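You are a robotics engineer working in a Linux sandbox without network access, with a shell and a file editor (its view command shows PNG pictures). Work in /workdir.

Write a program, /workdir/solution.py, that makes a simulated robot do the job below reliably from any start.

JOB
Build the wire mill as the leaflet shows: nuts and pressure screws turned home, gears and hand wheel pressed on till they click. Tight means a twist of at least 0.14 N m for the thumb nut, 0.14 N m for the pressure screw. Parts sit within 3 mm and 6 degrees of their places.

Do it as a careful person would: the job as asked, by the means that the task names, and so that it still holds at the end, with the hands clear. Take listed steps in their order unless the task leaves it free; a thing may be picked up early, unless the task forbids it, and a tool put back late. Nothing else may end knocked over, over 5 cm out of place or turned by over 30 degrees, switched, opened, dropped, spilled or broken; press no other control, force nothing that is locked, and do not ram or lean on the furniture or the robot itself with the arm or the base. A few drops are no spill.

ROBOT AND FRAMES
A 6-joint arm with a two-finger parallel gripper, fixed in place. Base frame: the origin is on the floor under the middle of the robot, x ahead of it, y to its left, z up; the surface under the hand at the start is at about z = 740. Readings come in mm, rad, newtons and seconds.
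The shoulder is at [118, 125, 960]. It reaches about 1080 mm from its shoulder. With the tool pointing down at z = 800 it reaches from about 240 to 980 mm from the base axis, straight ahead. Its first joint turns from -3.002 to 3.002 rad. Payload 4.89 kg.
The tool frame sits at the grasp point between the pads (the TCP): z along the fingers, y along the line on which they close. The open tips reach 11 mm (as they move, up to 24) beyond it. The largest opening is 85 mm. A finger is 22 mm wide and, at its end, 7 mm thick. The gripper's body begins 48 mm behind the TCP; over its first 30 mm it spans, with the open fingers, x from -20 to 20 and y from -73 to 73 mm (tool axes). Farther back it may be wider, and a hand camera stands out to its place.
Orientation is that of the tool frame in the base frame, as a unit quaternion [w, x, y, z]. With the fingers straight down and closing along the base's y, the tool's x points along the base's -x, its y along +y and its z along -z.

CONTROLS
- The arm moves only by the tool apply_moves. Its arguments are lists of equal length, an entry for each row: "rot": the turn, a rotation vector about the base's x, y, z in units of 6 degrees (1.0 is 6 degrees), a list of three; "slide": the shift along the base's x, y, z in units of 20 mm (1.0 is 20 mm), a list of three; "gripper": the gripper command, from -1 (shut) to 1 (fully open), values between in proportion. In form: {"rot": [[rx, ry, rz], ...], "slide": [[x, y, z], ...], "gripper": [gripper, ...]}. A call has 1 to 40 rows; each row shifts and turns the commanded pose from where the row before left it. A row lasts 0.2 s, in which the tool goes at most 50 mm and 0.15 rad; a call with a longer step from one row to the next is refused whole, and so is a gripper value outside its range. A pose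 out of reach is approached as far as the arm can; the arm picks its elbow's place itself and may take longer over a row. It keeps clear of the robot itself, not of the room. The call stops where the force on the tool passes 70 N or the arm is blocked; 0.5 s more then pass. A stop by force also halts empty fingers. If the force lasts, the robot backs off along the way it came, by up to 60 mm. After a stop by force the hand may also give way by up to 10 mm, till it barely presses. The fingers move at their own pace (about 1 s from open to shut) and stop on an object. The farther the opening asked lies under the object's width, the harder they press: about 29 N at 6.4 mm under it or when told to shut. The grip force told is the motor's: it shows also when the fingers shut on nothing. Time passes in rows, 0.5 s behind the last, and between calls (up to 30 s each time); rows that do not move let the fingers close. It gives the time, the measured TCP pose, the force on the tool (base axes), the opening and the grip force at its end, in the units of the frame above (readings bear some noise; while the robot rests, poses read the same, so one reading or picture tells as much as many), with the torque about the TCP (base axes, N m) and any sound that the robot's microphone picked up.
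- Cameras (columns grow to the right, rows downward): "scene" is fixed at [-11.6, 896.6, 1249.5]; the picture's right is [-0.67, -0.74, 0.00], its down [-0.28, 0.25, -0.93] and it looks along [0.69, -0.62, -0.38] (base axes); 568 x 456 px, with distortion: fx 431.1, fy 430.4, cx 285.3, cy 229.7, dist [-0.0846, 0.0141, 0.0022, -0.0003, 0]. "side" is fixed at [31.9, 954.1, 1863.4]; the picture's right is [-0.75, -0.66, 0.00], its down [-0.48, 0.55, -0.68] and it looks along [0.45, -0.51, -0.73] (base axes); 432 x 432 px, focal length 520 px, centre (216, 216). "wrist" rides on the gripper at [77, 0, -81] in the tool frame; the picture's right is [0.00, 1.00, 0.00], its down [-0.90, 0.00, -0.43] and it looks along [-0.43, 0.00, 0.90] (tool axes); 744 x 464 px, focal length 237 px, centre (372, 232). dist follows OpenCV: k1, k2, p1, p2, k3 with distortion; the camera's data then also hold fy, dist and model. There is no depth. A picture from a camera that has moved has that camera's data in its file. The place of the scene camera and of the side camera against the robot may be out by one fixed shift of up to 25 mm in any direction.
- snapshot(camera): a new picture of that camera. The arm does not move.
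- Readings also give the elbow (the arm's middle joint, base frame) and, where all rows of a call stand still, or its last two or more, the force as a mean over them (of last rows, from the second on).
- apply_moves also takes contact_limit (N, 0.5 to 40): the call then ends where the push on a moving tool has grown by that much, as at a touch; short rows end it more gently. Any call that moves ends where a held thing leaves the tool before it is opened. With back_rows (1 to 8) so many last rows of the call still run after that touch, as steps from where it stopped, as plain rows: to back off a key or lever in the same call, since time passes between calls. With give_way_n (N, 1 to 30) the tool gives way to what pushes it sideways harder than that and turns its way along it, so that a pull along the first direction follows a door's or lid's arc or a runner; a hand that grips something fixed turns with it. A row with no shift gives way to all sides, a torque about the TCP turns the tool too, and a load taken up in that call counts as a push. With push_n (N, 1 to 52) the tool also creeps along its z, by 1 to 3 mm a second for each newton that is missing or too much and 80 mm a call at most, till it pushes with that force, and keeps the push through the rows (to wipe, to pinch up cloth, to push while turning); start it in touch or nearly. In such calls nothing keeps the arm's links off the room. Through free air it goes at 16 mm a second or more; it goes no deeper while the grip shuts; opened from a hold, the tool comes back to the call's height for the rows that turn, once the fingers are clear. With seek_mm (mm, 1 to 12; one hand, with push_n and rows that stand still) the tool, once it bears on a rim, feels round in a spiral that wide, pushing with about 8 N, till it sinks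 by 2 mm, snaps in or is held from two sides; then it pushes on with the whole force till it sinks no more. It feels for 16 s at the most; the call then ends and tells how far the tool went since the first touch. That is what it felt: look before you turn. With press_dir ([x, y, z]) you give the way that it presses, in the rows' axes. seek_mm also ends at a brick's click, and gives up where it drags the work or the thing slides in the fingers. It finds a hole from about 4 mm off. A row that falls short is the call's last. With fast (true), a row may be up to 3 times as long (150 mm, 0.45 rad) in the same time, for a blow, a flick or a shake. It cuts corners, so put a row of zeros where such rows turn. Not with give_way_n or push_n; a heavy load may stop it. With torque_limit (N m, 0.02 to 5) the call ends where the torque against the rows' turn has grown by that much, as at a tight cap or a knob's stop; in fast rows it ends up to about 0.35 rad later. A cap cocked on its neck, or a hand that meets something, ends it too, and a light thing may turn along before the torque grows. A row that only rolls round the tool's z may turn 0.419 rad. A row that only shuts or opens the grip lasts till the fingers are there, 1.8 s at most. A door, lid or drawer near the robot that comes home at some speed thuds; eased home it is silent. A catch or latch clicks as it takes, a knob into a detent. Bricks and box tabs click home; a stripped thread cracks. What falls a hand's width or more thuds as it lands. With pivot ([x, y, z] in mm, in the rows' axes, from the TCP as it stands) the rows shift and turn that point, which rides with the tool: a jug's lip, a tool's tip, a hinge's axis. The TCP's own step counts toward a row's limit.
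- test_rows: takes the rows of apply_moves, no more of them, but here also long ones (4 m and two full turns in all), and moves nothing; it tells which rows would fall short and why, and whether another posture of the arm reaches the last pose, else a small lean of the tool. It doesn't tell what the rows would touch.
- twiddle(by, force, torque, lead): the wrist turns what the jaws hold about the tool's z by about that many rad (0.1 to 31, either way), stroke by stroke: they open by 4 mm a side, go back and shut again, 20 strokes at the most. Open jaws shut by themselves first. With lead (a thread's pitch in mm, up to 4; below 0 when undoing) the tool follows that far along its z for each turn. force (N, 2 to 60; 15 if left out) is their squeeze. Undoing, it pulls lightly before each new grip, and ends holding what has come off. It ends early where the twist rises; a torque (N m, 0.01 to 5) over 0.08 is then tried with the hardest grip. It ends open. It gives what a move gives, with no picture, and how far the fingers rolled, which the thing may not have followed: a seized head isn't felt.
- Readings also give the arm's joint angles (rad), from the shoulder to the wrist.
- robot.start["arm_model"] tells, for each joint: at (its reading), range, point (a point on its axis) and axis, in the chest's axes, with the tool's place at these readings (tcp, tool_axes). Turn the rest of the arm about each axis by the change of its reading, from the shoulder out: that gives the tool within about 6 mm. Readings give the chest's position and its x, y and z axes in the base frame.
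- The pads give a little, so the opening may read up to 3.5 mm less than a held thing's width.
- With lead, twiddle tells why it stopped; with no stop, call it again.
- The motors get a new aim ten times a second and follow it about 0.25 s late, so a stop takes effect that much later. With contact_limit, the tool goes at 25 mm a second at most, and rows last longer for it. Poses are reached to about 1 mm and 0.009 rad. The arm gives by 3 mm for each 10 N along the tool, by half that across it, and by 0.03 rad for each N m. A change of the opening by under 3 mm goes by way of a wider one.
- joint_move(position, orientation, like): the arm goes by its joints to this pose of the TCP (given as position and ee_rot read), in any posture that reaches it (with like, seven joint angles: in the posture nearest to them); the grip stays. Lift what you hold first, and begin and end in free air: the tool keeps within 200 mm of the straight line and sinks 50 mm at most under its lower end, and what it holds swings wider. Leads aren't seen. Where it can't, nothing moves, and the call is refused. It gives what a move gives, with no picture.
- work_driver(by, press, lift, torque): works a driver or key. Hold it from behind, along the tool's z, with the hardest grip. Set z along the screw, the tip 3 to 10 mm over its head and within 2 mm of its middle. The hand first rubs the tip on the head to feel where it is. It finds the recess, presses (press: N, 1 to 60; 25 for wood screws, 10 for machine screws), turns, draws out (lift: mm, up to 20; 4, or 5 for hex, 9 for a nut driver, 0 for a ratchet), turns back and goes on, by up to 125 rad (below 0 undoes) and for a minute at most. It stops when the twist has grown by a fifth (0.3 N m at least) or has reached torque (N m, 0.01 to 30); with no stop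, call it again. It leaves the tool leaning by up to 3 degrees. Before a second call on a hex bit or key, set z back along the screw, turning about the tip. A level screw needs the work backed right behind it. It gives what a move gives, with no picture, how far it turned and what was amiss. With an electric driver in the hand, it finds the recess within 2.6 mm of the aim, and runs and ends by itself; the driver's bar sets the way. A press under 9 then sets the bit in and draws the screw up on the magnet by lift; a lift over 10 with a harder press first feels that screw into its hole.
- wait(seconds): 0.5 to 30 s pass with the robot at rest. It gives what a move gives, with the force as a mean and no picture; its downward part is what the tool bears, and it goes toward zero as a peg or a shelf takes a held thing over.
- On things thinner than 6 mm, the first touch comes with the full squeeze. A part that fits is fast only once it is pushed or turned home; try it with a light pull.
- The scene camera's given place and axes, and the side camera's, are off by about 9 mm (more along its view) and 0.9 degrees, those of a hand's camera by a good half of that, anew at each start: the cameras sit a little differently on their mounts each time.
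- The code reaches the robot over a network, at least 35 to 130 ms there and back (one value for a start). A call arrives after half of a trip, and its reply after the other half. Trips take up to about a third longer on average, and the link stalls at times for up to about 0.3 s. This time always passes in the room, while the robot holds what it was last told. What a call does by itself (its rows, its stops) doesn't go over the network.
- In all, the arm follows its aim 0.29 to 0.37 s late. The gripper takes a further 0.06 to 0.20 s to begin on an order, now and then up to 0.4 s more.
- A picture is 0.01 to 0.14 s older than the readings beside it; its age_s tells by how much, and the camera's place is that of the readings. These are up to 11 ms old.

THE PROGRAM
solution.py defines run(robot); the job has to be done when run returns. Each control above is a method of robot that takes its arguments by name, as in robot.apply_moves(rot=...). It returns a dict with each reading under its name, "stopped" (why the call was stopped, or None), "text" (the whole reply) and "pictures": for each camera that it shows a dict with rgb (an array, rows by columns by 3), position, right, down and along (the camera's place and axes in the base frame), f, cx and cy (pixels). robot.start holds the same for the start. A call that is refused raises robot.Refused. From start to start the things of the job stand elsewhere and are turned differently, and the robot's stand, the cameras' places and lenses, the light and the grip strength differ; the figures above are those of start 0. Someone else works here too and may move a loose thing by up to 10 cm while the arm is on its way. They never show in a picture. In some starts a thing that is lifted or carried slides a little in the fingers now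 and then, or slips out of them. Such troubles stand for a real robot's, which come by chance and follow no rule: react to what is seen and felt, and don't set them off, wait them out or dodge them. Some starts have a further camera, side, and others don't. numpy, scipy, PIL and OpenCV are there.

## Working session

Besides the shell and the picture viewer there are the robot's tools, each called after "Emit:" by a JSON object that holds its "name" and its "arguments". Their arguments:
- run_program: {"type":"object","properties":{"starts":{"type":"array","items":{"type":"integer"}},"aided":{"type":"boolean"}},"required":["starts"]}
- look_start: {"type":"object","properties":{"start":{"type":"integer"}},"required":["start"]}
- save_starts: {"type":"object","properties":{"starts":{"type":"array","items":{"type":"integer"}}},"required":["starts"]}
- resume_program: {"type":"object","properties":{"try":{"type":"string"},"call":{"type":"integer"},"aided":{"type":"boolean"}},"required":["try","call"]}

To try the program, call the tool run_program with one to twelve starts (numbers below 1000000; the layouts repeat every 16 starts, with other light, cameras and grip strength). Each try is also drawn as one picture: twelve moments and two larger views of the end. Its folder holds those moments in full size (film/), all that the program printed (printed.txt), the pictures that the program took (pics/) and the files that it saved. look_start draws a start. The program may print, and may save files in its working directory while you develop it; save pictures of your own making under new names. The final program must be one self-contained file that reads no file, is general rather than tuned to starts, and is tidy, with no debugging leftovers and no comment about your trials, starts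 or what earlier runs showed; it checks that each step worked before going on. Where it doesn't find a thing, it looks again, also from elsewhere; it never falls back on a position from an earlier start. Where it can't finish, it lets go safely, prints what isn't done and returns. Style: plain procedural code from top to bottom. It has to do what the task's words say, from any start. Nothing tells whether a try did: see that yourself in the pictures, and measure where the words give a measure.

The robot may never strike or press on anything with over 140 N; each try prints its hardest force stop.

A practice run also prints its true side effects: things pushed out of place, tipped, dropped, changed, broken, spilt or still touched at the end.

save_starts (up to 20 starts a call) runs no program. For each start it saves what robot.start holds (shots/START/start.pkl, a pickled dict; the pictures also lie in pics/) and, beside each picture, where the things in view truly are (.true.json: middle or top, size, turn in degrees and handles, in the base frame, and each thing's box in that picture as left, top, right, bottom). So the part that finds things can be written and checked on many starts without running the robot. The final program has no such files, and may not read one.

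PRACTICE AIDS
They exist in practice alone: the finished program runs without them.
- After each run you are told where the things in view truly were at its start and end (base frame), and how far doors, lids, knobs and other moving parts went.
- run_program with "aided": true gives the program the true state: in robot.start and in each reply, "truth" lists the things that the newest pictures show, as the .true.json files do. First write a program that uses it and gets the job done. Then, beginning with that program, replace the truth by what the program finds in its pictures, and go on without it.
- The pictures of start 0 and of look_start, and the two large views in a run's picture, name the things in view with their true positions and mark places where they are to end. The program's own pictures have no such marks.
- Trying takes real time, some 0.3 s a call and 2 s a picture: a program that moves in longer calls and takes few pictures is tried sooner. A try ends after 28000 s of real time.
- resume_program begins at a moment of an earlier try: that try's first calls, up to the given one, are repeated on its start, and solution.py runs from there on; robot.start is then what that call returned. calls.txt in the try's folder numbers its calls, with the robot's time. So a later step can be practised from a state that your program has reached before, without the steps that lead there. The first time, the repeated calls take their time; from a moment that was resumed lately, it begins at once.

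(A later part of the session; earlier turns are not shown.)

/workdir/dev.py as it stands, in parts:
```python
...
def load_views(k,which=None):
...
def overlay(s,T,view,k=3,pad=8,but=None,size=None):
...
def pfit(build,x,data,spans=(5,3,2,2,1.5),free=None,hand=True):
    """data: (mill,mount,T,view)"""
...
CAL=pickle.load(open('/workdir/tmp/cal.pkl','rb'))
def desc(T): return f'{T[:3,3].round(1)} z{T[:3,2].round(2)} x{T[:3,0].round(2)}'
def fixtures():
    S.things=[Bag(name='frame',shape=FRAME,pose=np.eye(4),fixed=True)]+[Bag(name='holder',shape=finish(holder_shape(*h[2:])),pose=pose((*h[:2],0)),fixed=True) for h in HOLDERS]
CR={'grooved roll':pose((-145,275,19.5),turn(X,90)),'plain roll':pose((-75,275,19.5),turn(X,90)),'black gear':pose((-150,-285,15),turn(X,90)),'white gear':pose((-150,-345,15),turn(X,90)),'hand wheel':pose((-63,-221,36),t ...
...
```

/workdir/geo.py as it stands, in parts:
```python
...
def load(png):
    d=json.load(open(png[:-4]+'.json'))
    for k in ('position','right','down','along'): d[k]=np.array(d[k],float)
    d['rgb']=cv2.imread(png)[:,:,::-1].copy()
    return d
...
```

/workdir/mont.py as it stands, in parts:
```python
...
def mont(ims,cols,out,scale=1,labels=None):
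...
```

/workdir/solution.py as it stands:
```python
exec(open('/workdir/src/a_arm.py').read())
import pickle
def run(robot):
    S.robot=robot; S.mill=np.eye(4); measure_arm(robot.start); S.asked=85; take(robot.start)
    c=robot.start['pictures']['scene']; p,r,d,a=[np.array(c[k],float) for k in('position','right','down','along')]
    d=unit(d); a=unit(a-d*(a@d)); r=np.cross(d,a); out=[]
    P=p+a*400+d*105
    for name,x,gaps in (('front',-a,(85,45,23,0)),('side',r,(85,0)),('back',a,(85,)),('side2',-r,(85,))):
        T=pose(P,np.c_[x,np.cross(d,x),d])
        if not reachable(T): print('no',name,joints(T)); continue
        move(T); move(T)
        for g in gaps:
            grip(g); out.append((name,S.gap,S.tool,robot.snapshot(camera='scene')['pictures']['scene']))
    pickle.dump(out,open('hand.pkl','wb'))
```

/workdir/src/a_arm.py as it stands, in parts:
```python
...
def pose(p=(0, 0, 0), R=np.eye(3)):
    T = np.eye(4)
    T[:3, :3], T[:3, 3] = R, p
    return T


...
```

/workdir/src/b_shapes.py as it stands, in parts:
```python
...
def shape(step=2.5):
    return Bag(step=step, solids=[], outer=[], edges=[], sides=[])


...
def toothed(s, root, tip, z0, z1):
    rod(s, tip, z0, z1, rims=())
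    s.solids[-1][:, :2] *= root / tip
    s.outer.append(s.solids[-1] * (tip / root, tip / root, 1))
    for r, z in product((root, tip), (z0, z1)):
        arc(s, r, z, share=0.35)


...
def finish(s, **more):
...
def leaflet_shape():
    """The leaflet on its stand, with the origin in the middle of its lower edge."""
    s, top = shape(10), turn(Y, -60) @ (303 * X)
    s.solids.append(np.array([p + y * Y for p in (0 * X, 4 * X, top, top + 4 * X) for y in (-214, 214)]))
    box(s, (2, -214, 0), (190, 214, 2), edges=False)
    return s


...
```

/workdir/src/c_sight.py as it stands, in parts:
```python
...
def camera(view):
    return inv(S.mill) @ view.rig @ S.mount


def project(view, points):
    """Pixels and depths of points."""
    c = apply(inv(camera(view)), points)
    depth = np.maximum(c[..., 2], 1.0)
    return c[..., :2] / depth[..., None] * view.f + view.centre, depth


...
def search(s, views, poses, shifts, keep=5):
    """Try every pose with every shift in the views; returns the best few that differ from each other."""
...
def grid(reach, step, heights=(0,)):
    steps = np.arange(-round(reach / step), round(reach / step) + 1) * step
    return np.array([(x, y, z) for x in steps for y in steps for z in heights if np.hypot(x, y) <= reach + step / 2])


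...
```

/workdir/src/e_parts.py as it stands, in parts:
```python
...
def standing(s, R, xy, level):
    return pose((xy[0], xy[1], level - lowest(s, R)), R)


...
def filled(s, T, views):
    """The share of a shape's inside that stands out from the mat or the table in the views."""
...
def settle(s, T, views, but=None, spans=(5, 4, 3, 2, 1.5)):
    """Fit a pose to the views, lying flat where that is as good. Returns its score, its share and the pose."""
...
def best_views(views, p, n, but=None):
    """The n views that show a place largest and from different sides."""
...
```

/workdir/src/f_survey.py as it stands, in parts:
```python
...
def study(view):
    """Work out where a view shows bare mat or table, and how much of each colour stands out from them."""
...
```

View /workdir/tmp/a.png

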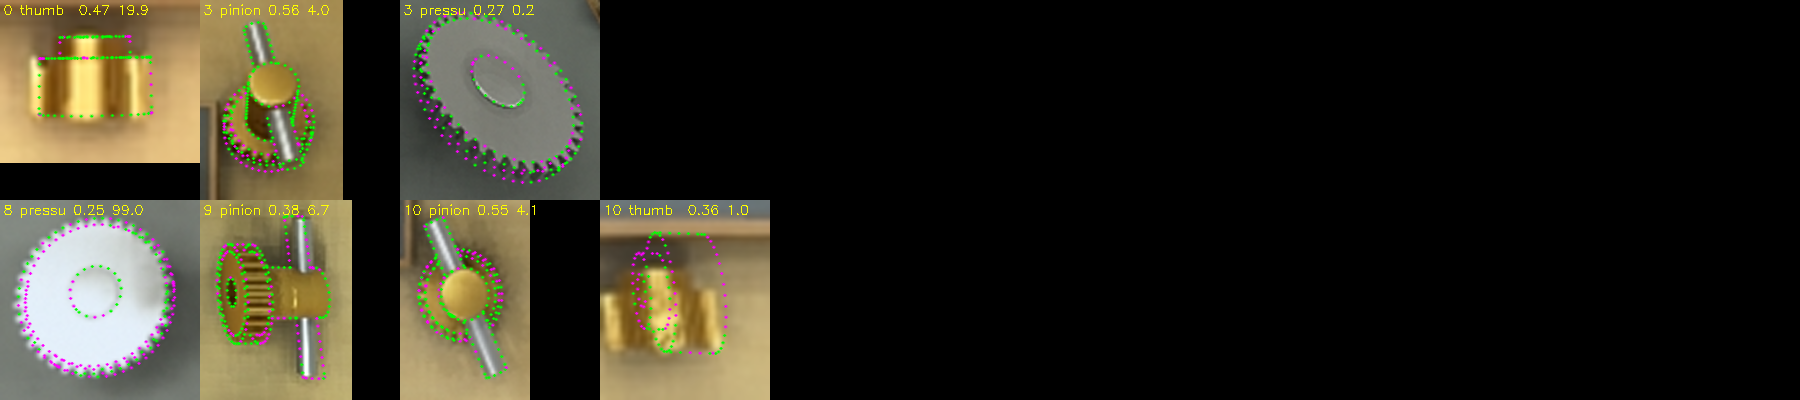

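```bash
cd /workdir && cat > tmp/t13.py <<'E'
exec(open('/workdir/dev.py').read())
F={**pickle.load(open('tmp/found_a.pkl','rb')),**pickle.load(open('tmp/found_b.pkl','rb'))}; pickle.dump(F,open('tmp/found.pkl','wb'))
O=[]
for k in range(16):
    print(k,[desc(T) for n,T in F[k] if n=='hand wheel'],[desc(T)[:40] for n,T in F[k] if n=='thumb nut' and T[2,2]<.95]) 
    for n,T in F[k]:
        if n=='thumb nut' and T[2,2]<.95:
            S.mill,S.mount=CAL[k]; V=load_views(k); fixtures()
            for v in best_views(V[:15],T[:3,3],4)+best_views(V[15:],T[:3,3],2):
                study(v); uv,d=project(v,T[:3,3]); r=int(24*v.f/d); u,w=uv.astype(int); col=np.array([(0,220,255),(0,0,255),(255,120,0),(255,255,255)])
                st=cv2.resize(np.uint8(np.clip(v.stuff/255.@col+~v.bare[...,None]*(0,60,0),0,255)),None,fx=2,fy=2)
                O.append(np.hstack([cv2.resize(cv2.getRectSubPix(im,(2*r,2*r),(float(u),float(w))),(150,150),interpolation=cv2.INTER_CUBIC) for im in (v.rgb[...,::-1].copy(),st)]))
mont(O,6,'tmp/a.png',1)
E
python tmp/t13.py
```

```text
0 ['[ -63.7 -219.3   33.9] z[ 0.01 -1.   -0.02] x[ 1.    0.01 -0.05]'] ['[-207.6    8.1   -1.1] z[-1.   -0.01  0.']
1 ['[ -63.8 -219.9   34.2] z[-0.   -1.   -0.01] x[ 1. -0. -0.]'] []
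2 ['[ -63.7 -219.3   33.7] z[ 0.   -1.   -0.02] x[ 1.    0.   -0.04]'] []
3 ['[ -63.6 -219.4   34.5] z[ 0.01 -1.   -0.03] x[ 1.    0.01 -0.06]'] []
4 ['[ -63.8 -219.4   34.1] z[ 0.   -1.   -0.02] x[ 1.    0.01 -0.05]'] []
5 ['[ -63.7 -219.7   34.1] z[-0.   -1.   -0.03] x[ 1.    0.   -0.05]'] []
6 ['[ -63.6 -219.4   34.4] z[ 0.01 -1.   -0.03] x[ 1.    0.01 -0.07]'] []
7 ['[ -63.6 -219.4   33.7] z[ 0.01 -1.   -0.02] x[ 1.    0.01 -0.06]'] ['[-213.6   99.7   -1.1] z[-0.92 -0.39 -0.']
8 ['[ -63.9 -219.5   33.8] z[-0.   -1.   -0.02] x[ 1.   -0.   -0.01]'] []
9 ['[ -63.6 -219.5   33.6] z[-0.   -1.   -0.03] x[ 1.   -0.   -0.04]'] ['[121.4 130.7  -1.1] z[ 0.96  0.27 -0.  ]']
10 ['[ -63.8 -219.4   33.9] z[-0.   -1.   -0.02] x[ 1.   -0.   -0.03]'] ['[-205.8  303.3   -1.1] z[-0.03 -1.   -0.']
11 ['[ -63.7 -220.2   33.6] z[-0.   -1.   -0.02] x[ 1.   -0.   -0.02]'] []
12 ['[ -63.7 -220.7   34.8] z[-0.   -1.    0.02] x[ 1.   -0.   -0.02]'] []
13 ['[ -63.9 -220.5   34.6] z[-0.   -1.    0.01] x[ 1. -0. -0.]'] []
14 ['[ -63.7 -219.6   33.9] z[ 0.   -1.   -0.02] x[ 1.    0.   -0.05]'] []
15 ['[ -63.6 -219.5   33.7] z[ 0.   -1.   -0.03] x[ 1.    0.   -0.04]'] []
```

View /workdir/tmp/a.png

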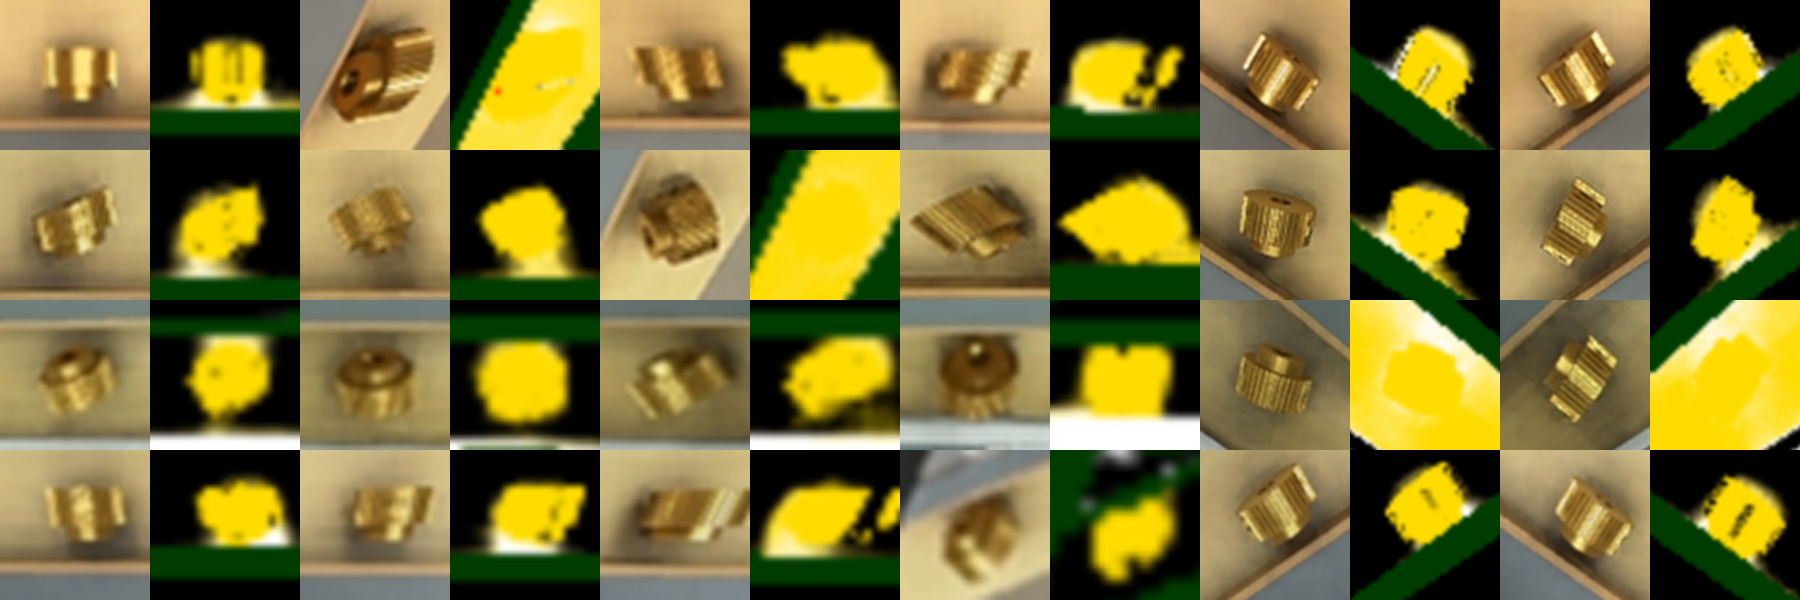

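```bash
cd /workdir && cat >> dev.py <<'E'
FOUND=pickle.load(open('/workdir/tmp/found.pkl','rb')); LF=finish(leaflet_shape())
def world(k,parts=True):
    S.mill,S.mount=CAL[k]; fixtures(); S.leaflet=Bag(name='leaflet',shape=LF,pose=FOUND[k][0][1],fixed=True); S.things.append(S.leaflet)
    if parts: S.things+=[Bag(name=n,shape=KINDS[n],pose=T,fixed=False) for n,T in FOUND[k][1:]]
E
cat > tmp/t14.py <<'E'
exec(open('/workdir/dev.py').read())
s=KINDS['thumb nut']
for k,p in ((10,(-208,305,0)),(0,(-208,8,0))):
    world(k,False); V=load_views(k); p=np.array(p,float)
    for v in V: study(v)
    for W in (best_views(V[:15],p,4),best_views(V[:15],p,6),best_views(V,p,4)):
        print(k,[(camera(v)[:3,3]-p).round() for v in W])
        G=search(s,W[:4],[standing(s,R,p,0) for R in s.flat],grid(11,1.2,[TABLE]),10)
        for T in G[:10]:
            a,b,U=settle(s,T,W); print(f'  {a:.0f} {b:.2f} {filled(s,U,W):.2f}',desc(U)[:50])
E
python tmp/t14.py | cut -c1-200 | head -50
```

```text
10 [array([-18.,  74., 269.]), array([   5., -116.,  281.]), array([   2., -308.,  279.]), array([ 258., -333.,  297.])]
  -17 0.29 0.81 [-199.2  302.6   -1.2] z[-1.   -0.03  0.  ] x[ 0. 
  22 0.36 0.90 [-205.8  303.3   -1.1] z[-0.03 -1.   -0.  ] x[ 0.1
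  -92 0.21 0.93 [-207.   305.4   -5.1] z[ 0.27 -0.   -0.96] x[-0.1
  3 0.33 0.89 [-205.8  299.8   -1.1] z[ 0.02  1.   -0.  ] x[-0.2
  86 0.46 0.91 [-209.3  306.8   -1.1] z[-1.   -0.01 -0.  ] x[ 0. 
  -12 0.26 0.88 [-204.8  302.9   -2.3] z[-0.6  -0.34  0.72] x[0.54
  -49 0.23 0.91 [-205.8  306.3   -7.4] z[-0.   -0.12  0.99] x[1.  
  -13 0.30 0.89 [-205.8  304.4   -2.2] z[ 0.02 -0.69  0.72] x[-0.0
  -29 0.27 0.87 [-201.9  304.6   -4. ] z[ 1.   -0.    0.04] x[-0.0
  -47 0.26 0.88 [-206.7  303.2    1.6] z[ 0.49  0.87 -0.08] x[-0.1
10 [array([-18.,  74., 269.]), array([   5., -116.,  281.]), array([   2., -308.,  279.]), array([ 258., -333.,  297.]), array([ 193., -413.,  242.])]
  -31 0.27 0.79 [-199.2  302.6   -1.2] z[-1.   -0.03  0.  ] x[ 0.0
  23 0.36 0.91 [-205.8  303.3   -1. ] z[-0.04 -1.   -0.  ] x[-0.0
  -62 0.26 0.93 [-207.2  305.5   -4.2] z[ 0.26  0.11 -0.96] x[-0.1
  7 0.34 0.89 [-205.8  299.7   -1.1] z[ 0.01  1.   -0.  ] x[-0.1
  99 0.47 0.91 [-209.3  306.7   -1. ] z[-1.   -0.01 -0.  ] x[ 0. 
  -9 0.28 0.90 [-205.   302.9   -2.3] z[-0.6  -0.36  0.72] x[0.54
  -48 0.25 0.89 [-205.8  306.1   -7.2] z[-0.  -0.1  1. ] x[1.   0.
  2 0.33 0.90 [-205.8  303.7   -2.2] z[ 0.01 -0.69  0.72] x[-0.0
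  -20 0.30 0.84 [-203.1  305.4   -1.2] z[ 1.    0.03 -0.  ] x[-0.0
  -35 0.29 0.88 [-207.6  302.9   -0.5] z[ 0.36  0.88 -0.3 ] x[-0.1
10 [array([-34.,  20., 152.]), array([-32., -19., 154.]), array([ -39., -227.,  156.]), array([  97., -233.,  221.])]
  156 0.51 0.94 [-209.4  306.7   -1.1] z[-1.   -0.01  0.  ] x[ 0. 
  -32 0.30 0.93 [-208.1  307.2   -5.2] z[-0.  0. -1.] x[-0.24 -0.9
  13 0.34 0.89 [-209.5  303.3   -1.1] z[ 0.04  1.   -0.  ] x[-0.1
  52 0.39 0.90 [-206.5  303.3   -1.1] z[ 0.01 -1.    0.  ] x[0.19
  -67 0.25 0.92 [-209.5  304.4   -1.1] z[ 0.39  0.92 -0.  ] x[-0.1
  20 0.36 0.88 [-209.3  302.7   -1.1] z[ 0.01  1.   -0.  ] x[-0.2
  51 0.39 0.89 [-206.5  303.3   -1.1] z[ 0.01 -1.    0.  ] x[0.19
  -32 0.31 0.89 [-210.4  303.9   -1.2] z[-0.28  0.96  0.  ] x[-0.1
  -94 0.22 0.91 [-208.8  306.7   -6.3] z[ 0.26 -0.12  0.96] x[ 0.9
  -5 0.31 0.92 [-206.1  306.5   -2.3] z[-0.23 -0.66  0.72] x[0.42
0 [array([  4.,  -1., 274.]), array([ 188., -109.,  239.]), array([  6., 179., 273.]), array([   6., -199.,  274.])]
  120 0.48 0.91 [-207.6    8.2   -1.2] z[-1.   -0.01 -0.  ] x[ 0. 
  -144 0.19 0.92 [-206.3    8.6   -5.4] z[ 0.14  0.25 -0.96] x[-0.2
  12 0.35 0.86 [-205.9    8.8    2.8] z[ 0.09 -0.99  0.04] x[0.16
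  -15 0.30 0.88 [-208.2   11.5   -1.1] z[ 0.11 -0.99 -0.  ] x[0.15
  -10 0.28 0.88 [-206.7    8.7   -2.2] z[ 0.15 -0.68  0.72] x[0.29
  0 0.31 0.87 [-208.4    8.8   -1.1] z[-0.04  1.   -0.  ] x[-0.1
  -24 0.29 0.86 [-209.2    8.9   -2.2] z[ 0.54 -0.43  0.72] x[-0.2
  -30 0.28 0.89 [-205.5    9.3   -1.2] z[-0.17 -0.99  0.  ] x[ 0.1
  122 0.48 0.91 [-207.6    8.2   -1.2] z[-1.   -0.01 -0.  ] x[ 0. 
  101 0.46 0.93 [-207.5    8.    -1.2] z[-1.    0.01  0.  ] x[-0. 
0 [array([  4.,  -1., 274.]), array([ 188., -109.,  239.]), array([  6., 179., 273.]), array([   6., -199.,  274.]), array([255., -38., 288.]), array([192.,  94., 239.])]
  166 0.47 0.90 [-207.6    8.4   -1.1] z[-1.   -0.02 -0.  ] x[ 0. 
  -116 0.26 0.93 [-206.6    7.4   -5.2] z[-0.  0. -1.] x[-0.22 -0.9
  -12 0.33 0.88 [-207.1   10.     1.2] z[ 0.11 -0.99  0.01] x[0.18
  -10 0.31 0.86 [-209.7   10.9   -1.1] z[ 0.29 -0.96  0.  ] x[0.2 
  -21 0.31 0.88 [-207.5    8.7   -2.3] z[ 0.21 -0.66  0.72] x[0.25
```

```bash
cd /workdir && cat > tmp/t15.py <<'E'
exec(open('/workdir/dev.py').read())
O=[]
for k in (2,9):
    world(k); V=load_views(k)
    for n in ('hand wheel','black gear','white gear'):
        th=[t for t in S.things if t.name==n][0]
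        for v in best_views(V,CR[n][:3,3]+10*Z,3 if n!='hand wheel' else 6,th)[:4 if n=='hand wheel' else 1]: O.append(overlay(th.shape,CR[n],v,size=300,but=th))
mont(O,6,'tmp/a.png',1)
E
python tmp/t15.py
```

```text
(no output)
```

View /workdir/tmp/a.png

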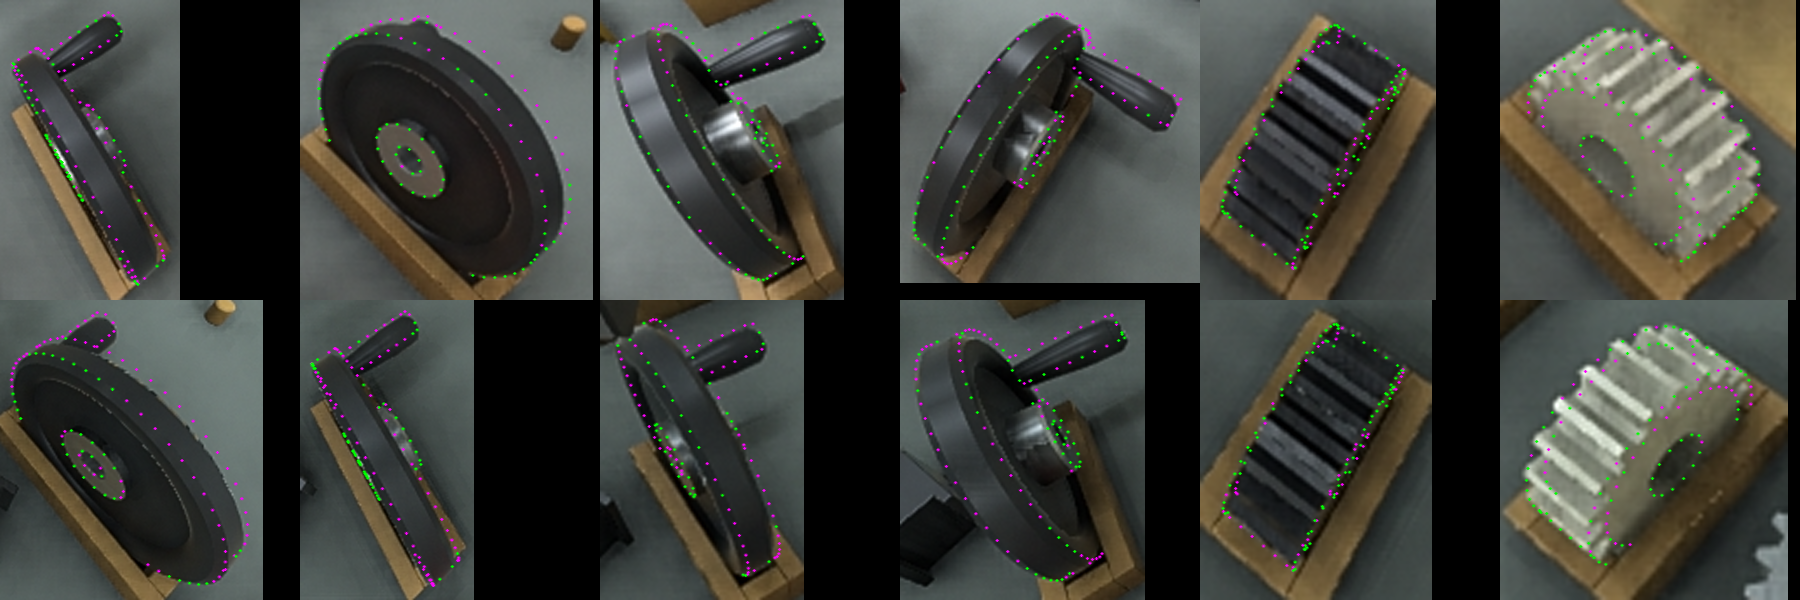

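```bash
cd /workdir && cat > tmp/t16.py <<'E'
exec(open('/workdir/dev.py').read())
D={n:[] for n in CR}; W={}
for k in (0,2,4,7,9,12):
    world(k); V=load_views(k)
    for n in CR:
        th=[t for t in S.things if t.name==n][0]
        for v in best_views(V,CR[n][:3,3]+10*Z,6,th): D[n].append((S.mill,S.mount,CR[n],v))
world(0,False)
def sh(s,p):
    s.edges=np.reshape(s.edges,(-1,7))+np.r_[p.x,p.y,0,0,0,0,0]; s.sides=np.reshape(s.sides,(-1,8))+np.r_[p.x,p.y,0,0,0,0,0,0]; s.solids=[c+(p.x,p.y,0) for c in s.solids]; return s
import types
def fixn(f):
    def g(p):
        global samples
        old=samples; samples=lambda s,l:[((i+.5)/24,l/24) for i in range(24)]; r=f(p); samples=old; return r
    return g
@fixn
def wh(p):
    s=shape(4); rod(s,p.R,p.z0,p.z1); rod(s,p.r1,p.f0,p.f1,rims=()); rod(s,p.h,p.h0,p.h1)
    rod(s,p.c,p.c0,p.c1,pose((p.cx,p.cy,0)),rims=[p.c1])
    for z in (p.h0,p.h1): arc(s,p.b,z)
    return sh(s,p)
x=pfit(wh,dict(x=0,y=0,R=36,z0=-3.5,z1=3,r1=32,f0=-5,f1=5,h=11,h0=-6.2,h1=10,c=4.5,c0=24,c1=36,cx=31,cy=0,b=4.15),D['hand wheel'],free='x y R z0 z1 h h0 h1 c c1 cx cy b'.split())
@fixn
def ge(p):
    s=shape(); toothed(s,p.r,p.R,p.z0,p.z1)
    for z in (p.z0,p.z1): arc(s,p.b,z)
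    return sh(s,p)
for n in('black gear','white gear'): pfit(ge,dict(x=0,y=0,r=14.6,R=18,z0=-7,z1=7,b=5.7),D[n],spans=(3,2,2,1.5))
@fixn
def ro(p):
    s=shape(); rod(s,p.R,p.z0,p.z1); rod(s,p.r,p.a,p.z0,rims=[p.a]); rod(s,p.r,p.z1,p.b,rims=[p.b]); rod(s,p.r2,p.b,p.c,rims=[p.c])
    if p.d: rod(s,p.r3,p.c,p.d,rims=[p.d])
    return sh(s,p)
pfit(ro,dict(x=0,y=0,R=16,z0=-29,z1=29,r=7,a=-54.5,b=54.5,r2=5.5,c=72.7,r3=4,d=90),D['grooved roll'],spans=(3,2,2,1.5))
pfit(ro,dict(x=0,y=0,R=16,z0=-29,z1=29,r=7,a=-54.5,b=54.5,r2=5.5,c=70,r3=4,d=0),D['plain roll'],spans=(3,2,2,1.5),free='x y R z0 z1 r a b r2 c'.split())
E
python tmp/t16.py
```

```text
x=-0.51 y=0.35 R=35.71 z0=-4.13 z1=1.96 h=11.15 h0=-6.24 h1=9.54 c=5.78 c1=36.64 cx=30.05 cy=-1.74 b=4.31 | med 0.32
x=-0.07 y=0.61 r=15.45 R=17.75 z0=-7.07 z1=6.85 b=5.55 | med 0.36
x=-0.06 y=0.59 r=15.16 R=18.05 z0=-7.13 z1=7.06 b=5.71 | med 0.33
x=-0.10 y=0.22 R=15.79 z0=-28.94 z1=28.59 r=6.66 a=-54.74 b=54.55 r2=5.19 c=72.93 r3=3.59 d=89.93 | med 0.42
x=0.05 y=0.07 R=15.92 z0=-28.91 z1=28.65 r=6.95 a=-54.69 b=54.49 r2=5.47 c=68.79 | med 0.31
```

```bash
cd /workdir && python - <<'E'
import pickle
s=pickle.load(open('shots/0/start.pkl','rb')); print(list(s.keys())); print(s['text'][:600])
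E
ls runs/008_start2 runs/009_start2 | head -30; grep -ih -E "sound|click|left the|stopped|seek|felt|twiddle|torque" runs/00[789]_start2/printed.txt | cut -c1-330 | sort | uniq | shuf -n 22 --random-source=geo.py; tail -5 runs/008_start2/calls.txt | cut -c1-200
```

```text
['stopped', 'text', 'time_s', 'position', 'ee_rot', 'contact_force', 'ft_torque', 'finger_gap', 'grip_force', 'joint angles', 'elbow', 'chest position', 'chest axes', 'pictures', 'arm_model']
time_s: 0.0
position: [554.9, -80.1, 1082.1]
ee_rot: [0.0, 0.0, 1.0, 0.0]
contact_force: [0.1, -0.1, -0.1]
ft_torque: [-0.04, 0.0, -0.01]
finger_gap: 85.0
grip_force: 0.1
joint angles: [-0.431, -0.01, 0.0, 1.737, 1.728, 1.571, -0.433]
elbow: [61.0, 10.2, 1381.9]
chest position: [0.0, -0.0, 959.9]
chest axes: [[1.0, 0.0004, 0.0], [-0.0004, 1.0, 0.0], [0.0, 0.0, 1.0]]
runs/008_start2:
calls.txt
film
film.png
pics
printed.txt
solution.py

runs/009_start2:
calls.txt
film
film.png
pics
printed.txt
solution.py
touch 24.7 t 94.9 p [-139.6   60.1   23.9] F [0.1, -0.3, 0.0] T [0.02, -0.03, 0.01] gap 23.1 0.1 stopped in row 10: the force on the tool changed by as much as was asked; the commanded pose now lies on the row's line, as far along as the tool got
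touch 11.0 t 77.4 p [-139.6   59.1   10.8] F [0.3, -0.2, 0.4] T [-0.01, 0.01, 0.02] gap 85.3 0.1 stopped in row 10: the force on the tool changed by as much as was asked; the commanded pose now lies on the row's line, as far along as the tool got
tw t 312.7 p [ 22.2  42.1 159.9] F [-0.3, 0.9, -0.3] T [0.0, 0.0, 0.02] gap 0.0 28.3 mean force: [0.0, 0.0, 0.05] | stops so far: 2, the hardest at 74 N | fingers rolled: 0.0 | strokes: 0 | stopped: the jaws are shut, and hold nothing
deep t 55.2 p [ -0.2 -41.5  61.8] F [1.0, -0.6, 0.5] T [0.01, -0.1, 0.0] gap 22.7 37.2 mean force: [-1.36, -2.15, 4.85] | stopped in row 17: the force on the tool changed by as much as was asked; the commanded pose now lies on the row's line, as far along as the tool got
tw t 305.9 p [ 22.2  42.1 159.9] F [-0.6, -1.0, 0.6] T [0.0, 0.06, -0.01] gap 0.0 28.2 mean force: [0.17, -0.03, 0.15] | stops so far: 2, the hardest at 74 N | fingers rolled: 0.0 | strokes: 0 | stopped: the jaws are shut, and hold nothing
touch 24.8 t 106.7 p [-139.7   61.5   23.8] F [-0.8, -0.2, 0.3] T [-0.02, -0.01, -0.02] gap 0.0 26.9 stopped in row 10: the force on the tool changed by as much as was asked; the commanded pose now lies on the row's line, as far along as the tool got
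down t 303.6 p [ 22.3  42.1 159.8] F [0.2, 0.1, 0.6] T [0.02, -0.02, 0.04] gap 0.0 28.1 stops so far: 2, the hardest at 74 N | stopped in row 5: the force on the tool changed by as much as was asked; the commanded pose now lies on the row's line, as far along as the tool got
tw t 514.4 p [-20.1 -41.3 151.4] F [-0.1, 0.0, -0.4] T [0.02, -0.01, 0.02] gap 32.5 0.0 mean force: [0.0, -0.16, 0.0] | stops so far: 2, the hardest at 74 N | fingers rolled: 7.784 | strokes: 6 | stopped: the twist at the wrist rose to the torque asked for
touch 19.3 t 83.3 p [-141.6   58.9   18.8] F [-0.5, 0.0, 0.0] T [0.03, 0.02, 0.01] gap 60.3 0.1 stopped in row 9: the force on the tool changed by as much as was asked; the commanded pose now lies on the row's line, as far along as the tool got
touch 25.1 t 100.8 p [-140.4   58.9   24.3] F [-0.4, 0.9, 0.2] T [-0.03, 0.01, 0.02] gap 10.4 0.1 stopped in row 10: the force on the tool changed by as much as was asked; the commanded pose now lies on the row's line, as far along as the tool got
deep t 153.2 p [ -0.6 -42.   95.7] F [0.5, 0.1, 0.9] T [0.02, -0.01, 0.01] gap 23.0 36.6 stopped in row 13: the force on the tool changed by as much as was asked; the commanded pose now lies on the row's line, as far along as the tool got
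deep t 88.9 p [ 0.8  1.  67. ] F [-0.3, 0.2, -2.6] T [0.03, -0.04, -0.01] gap 31.0 37.3 mean force: [-2.23, 0.75, 1.75] | stopped in row 15: the force on the tool changed by as much as was asked; the commanded pose now lies on the row's line, as far along as the tool got
deep t 28.0 p [ 0.2 42.4 65.2] F [-1.8, 0.4, -0.1] T [0.03, 0.11, -0.05] gap 23.0 36.5 stopped in row 16: the force on the tool changed by as much as was asked; the commanded pose now lies on the row's line, as far along as the tool got
seek t 342.9 p [-20.3 -41.2 156.2] F [1.6, 1.3, 0.5] T [-0.02, -0.05, -0.01] gap 21.0 37.3 mean force: [-2.23, 0.49, 7.39] | the tool went since the first touch: [-0.3, 0.0, -0.2] | stops so far: 2, the hardest at 74 N | stopped in row 3: it sank and bears again, or is held from two sides; the commanded pose is now the measured 
down t 129.9 p [  0.4  49.  145.2] F [0.1, 0.0, 0.0] T [-0.03, 0.04, -0.02] gap 22.9 36.9 stopped in row 2: the force on the tool changed by as much as was asked; the commanded pose now lies on the row's line, as far along as the tool got
deep t 283.7 p [ -0.5   2.  144.3] F [-4.8, -1.0, 14.0] T [-0.12, 0.42, -0.02] gap 30.4 6.6 stopped in row 5: the force on the tool changed by as much as was asked; the commanded pose now lies on the row's line, as far along as the tool got
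tw t 310.4 p [ 22.2  42.1 159.9] F [0.8, -0.1, -0.4] T [0.0, 0.01, 0.0] gap 0.0 28.4 mean force: [0.1, -0.01, 0.08] | stops so far: 2, the hardest at 74 N | fingers rolled: 0.0 | strokes: 0 | stopped: the jaws are shut, and hold nothing
touch 23.1 t 89.2 p [-138.8   59.1   22.3] F [0.3, -0.7, -0.2] T [-0.01, 0.04, -0.01] gap 40.6 0.2 stopped in row 9: the force on the tool changed by as much as was asked; the commanded pose now lies on the row's line, as far along as the tool got
seek t 257.0 p [ -0.6 -42.1 123.5] F [3.9, -3.7, 8.2] T [0.05, -0.1, -0.08] gap 22.7 37.3 mean force: [-0.01, 0.26, 5.64] | the tool went since the first touch: [-0.7, 0.2, 0.0]
deep t 122.2 p [-0.6 42.  91.1] F [0.6, 0.4, 1.2] T [-0.03, -0.07, -0.03] gap 22.8 36.9 mean force: [-0.67, -0.23, 7.73] | stopped in row 14: the force on the tool changed by as much as was asked; the commanded pose now lies on the row's line, as far along as the tool got
deep t 183.4 p [  0.5   1.4 104.5] F [0.4, 0.3, -1.9] T [-0.05, -0.02, 0.02] gap 31.0 36.5 stopped in row 8: the force on the tool changed by as much as was asked; the commanded pose now lies on the row's line, as far along as the tool got
deep t 147.3 p [ 0.6 42.8 68.5] F [-0.1, -0.7, -1.7] T [-0.01, -0.04, -0.01] gap 22.9 36.2 stopped in row 4: the force on the tool changed by as much as was asked; the commanded pose now lies on the row's line, as far along as the tool got
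207 283.7 s apply_moves
208 285.4 s apply_moves
209 286.7 s apply_moves
210 286.7 s snapshot
211 286.8 s snapshot
```

```bash
cd /workdir && cat runs/009_start2/solution.py | head -60; tail -32 runs/009_start2/printed.txt | cut -c1-260
```

```text
import sys,os,time
sys.path.insert(0,'/workdir')
from xl2 import *
def run(robot):
    r=robot.wait(seconds=.5); robot.start=r; init(robot)
    for c,s in (([584.1,401.7,752],1),([735,509,752],-1)):
        rel=pick(c,0,22,5)
        R=DOWN; t=F0+[21*s,42*s,139]-R@rel
        safe(t+[0,0,10],R,ztop=960); go(t,R); fine(t,R,.6); snap()
        go(t-[0,0,18],R,step=3,contact_limit=4,hold=2); show('down'); print('nut bottom',(A.p+R@rel-F0)); snap()
        if s==-1:
            rows([(Z,Z)]*3,push_n=8,seek_mm=3); show('seek'); print('nut bottom',(A.p+R@rel-F0))
        for i in range(5):
            took(robot.twiddle(by=15,lead=1,torque=.2)); show('tw'); print(yawof(A.R)); snap()
            if 'twist' in extra(): break
        A.g=A.r['finger_gap']; go(A.p+[0,0,50]); snap()
    snap('scene')
SHORT stops so far: 2, the hardest at 74 N
grip t 293.4 p [-86.6  51.2  29.5] F [-0.5, 0.9, 0.0] T [-0.02, -0.04, 0.02] gap 21.4 36.6 mean force: [0.04, 0.27, 0.21] | stops so far: 2, the hardest at 74 N
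down t 303.6 p [ 22.3  42.1 159.8] F [0.2, 0.1, 0.6] T [0.02, -0.02, 0.04] gap 0.0 28.1 stops so far: 2, the hardest at 74 N | stopped in row 5: the force on the tool changed by as much as was asked; the commanded pose now lies on the row's line, as far along 
nut bottom [ 21.86  42.1  130.5 ]
tw t 305.9 p [ 22.2  42.1 159.9] F [-0.6, -1.0, 0.6] T [0.0, 0.06, -0.01] gap 0.0 28.2 mean force: [0.17, -0.03, 0.15] | stops so far: 2, the hardest at 74 N | fingers rolled: 0.0 | strokes: 0 | stopped: the jaws are shut, and hold nothing
-0.34332044160734543
tw t 308.2 p [ 22.2  42.1 159.9] F [0.2, 0.1, 0.0] T [-0.01, -0.03, -0.02] gap 0.0 28.4 mean force: [-0.04, 0.29, 0.32] | stops so far: 2, the hardest at 74 N | fingers rolled: 0.0 | strokes: 0 | stopped: the jaws are shut, and hold nothing
-0.34332044160734543
tw t 310.4 p [ 22.2  42.1 159.9] F [0.8, -0.1, -0.4] T [0.0, 0.01, 0.0] gap 0.0 28.4 mean force: [0.1, -0.01, 0.08] | stops so far: 2, the hardest at 74 N | fingers rolled: 0.0 | strokes: 0 | stopped: the jaws are shut, and hold nothing
-0.34332044160734543
tw t 312.7 p [ 22.2  42.1 159.9] F [-0.3, 0.9, -0.3] T [0.0, 0.0, 0.02] gap 0.0 28.3 mean force: [0.0, 0.0, 0.05] | stops so far: 2, the hardest at 74 N | fingers rolled: 0.0 | strokes: 0 | stopped: the jaws are shut, and hold nothing
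-0.34332044160734543
tw t 315.0 p [ 22.2  42.1 159.9] F [0.1, -0.4, 0.4] T [0.01, 0.0, 0.02] gap 0.0 28.5 mean force: [0.11, -0.08, 0.27] | stops so far: 2, the hardest at 74 N | fingers rolled: 0.0 | strokes: 0 | stopped: the jaws are shut, and hold nothing
-0.34332044160734543
grip t 327.6 p [ 64.4 159.4  29.4] F [-0.4, 0.0, -0.1] T [0.02, -0.02, 0.0] gap 21.0 36.9 mean force: [-0.09, 0.11, 0.27] | stops so far: 2, the hardest at 74 N
down t 337.3 p [-20.  -41.2 156.4] F [-1.9, 2.3, 0.1] T [-0.12, -0.03, -0.02] gap 21.0 37.1 stops so far: 2, the hardest at 74 N | stopped in row 6: the force on the tool changed by as much as was asked; the commanded pose now lies on the row's line, as far al
nut bottom [-20.37 -41.2  127.1 ]
seek t 342.9 p [-20.3 -41.2 156.2] F [1.6, 1.3, 0.5] T [-0.02, -0.05, -0.01] gap 21.0 37.3 mean force: [-2.23, 0.49, 7.39] | the tool went since the first touch: [-0.3, 0.0, -0.2] | stops so far: 2, the hardest at 74 N | stopped in row 3: it sank and bears aga
nut bottom [-20.67 -41.2  126.9 ]
tw t 405.2 p [-20.5 -41.1 153.8] F [-0.1, 0.8, -0.1] T [0.04, -0.03, 0.01] gap 31.9 0.1 mean force: [0.14, -0.15, -0.05] | stops so far: 2, the hardest at 74 N | fingers rolled: 14.992 | strokes: 7
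40.85676092773186
tw t 460.0 p [-20.6 -41.5 152. ] F [0.0, 0.7, 0.5] T [-0.02, -0.04, -0.02] gap 31.9 0.1 mean force: [0.08, -0.21, -0.05] | stops so far: 2, the hardest at 74 N | fingers rolled: 14.992 | strokes: 6
-98.11631431807427
tw t 514.4 p [-20.1 -41.3 151.4] F [-0.1, 0.0, -0.4] T [0.02, -0.01, 0.02] gap 32.5 0.0 mean force: [0.0, -0.16, 0.0] | stops so far: 2, the hardest at 74 N | fingers rolled: 7.784 | strokes: 6 | stopped: the twist at the wrist rose to the torque asked for
48.05650676037901
```

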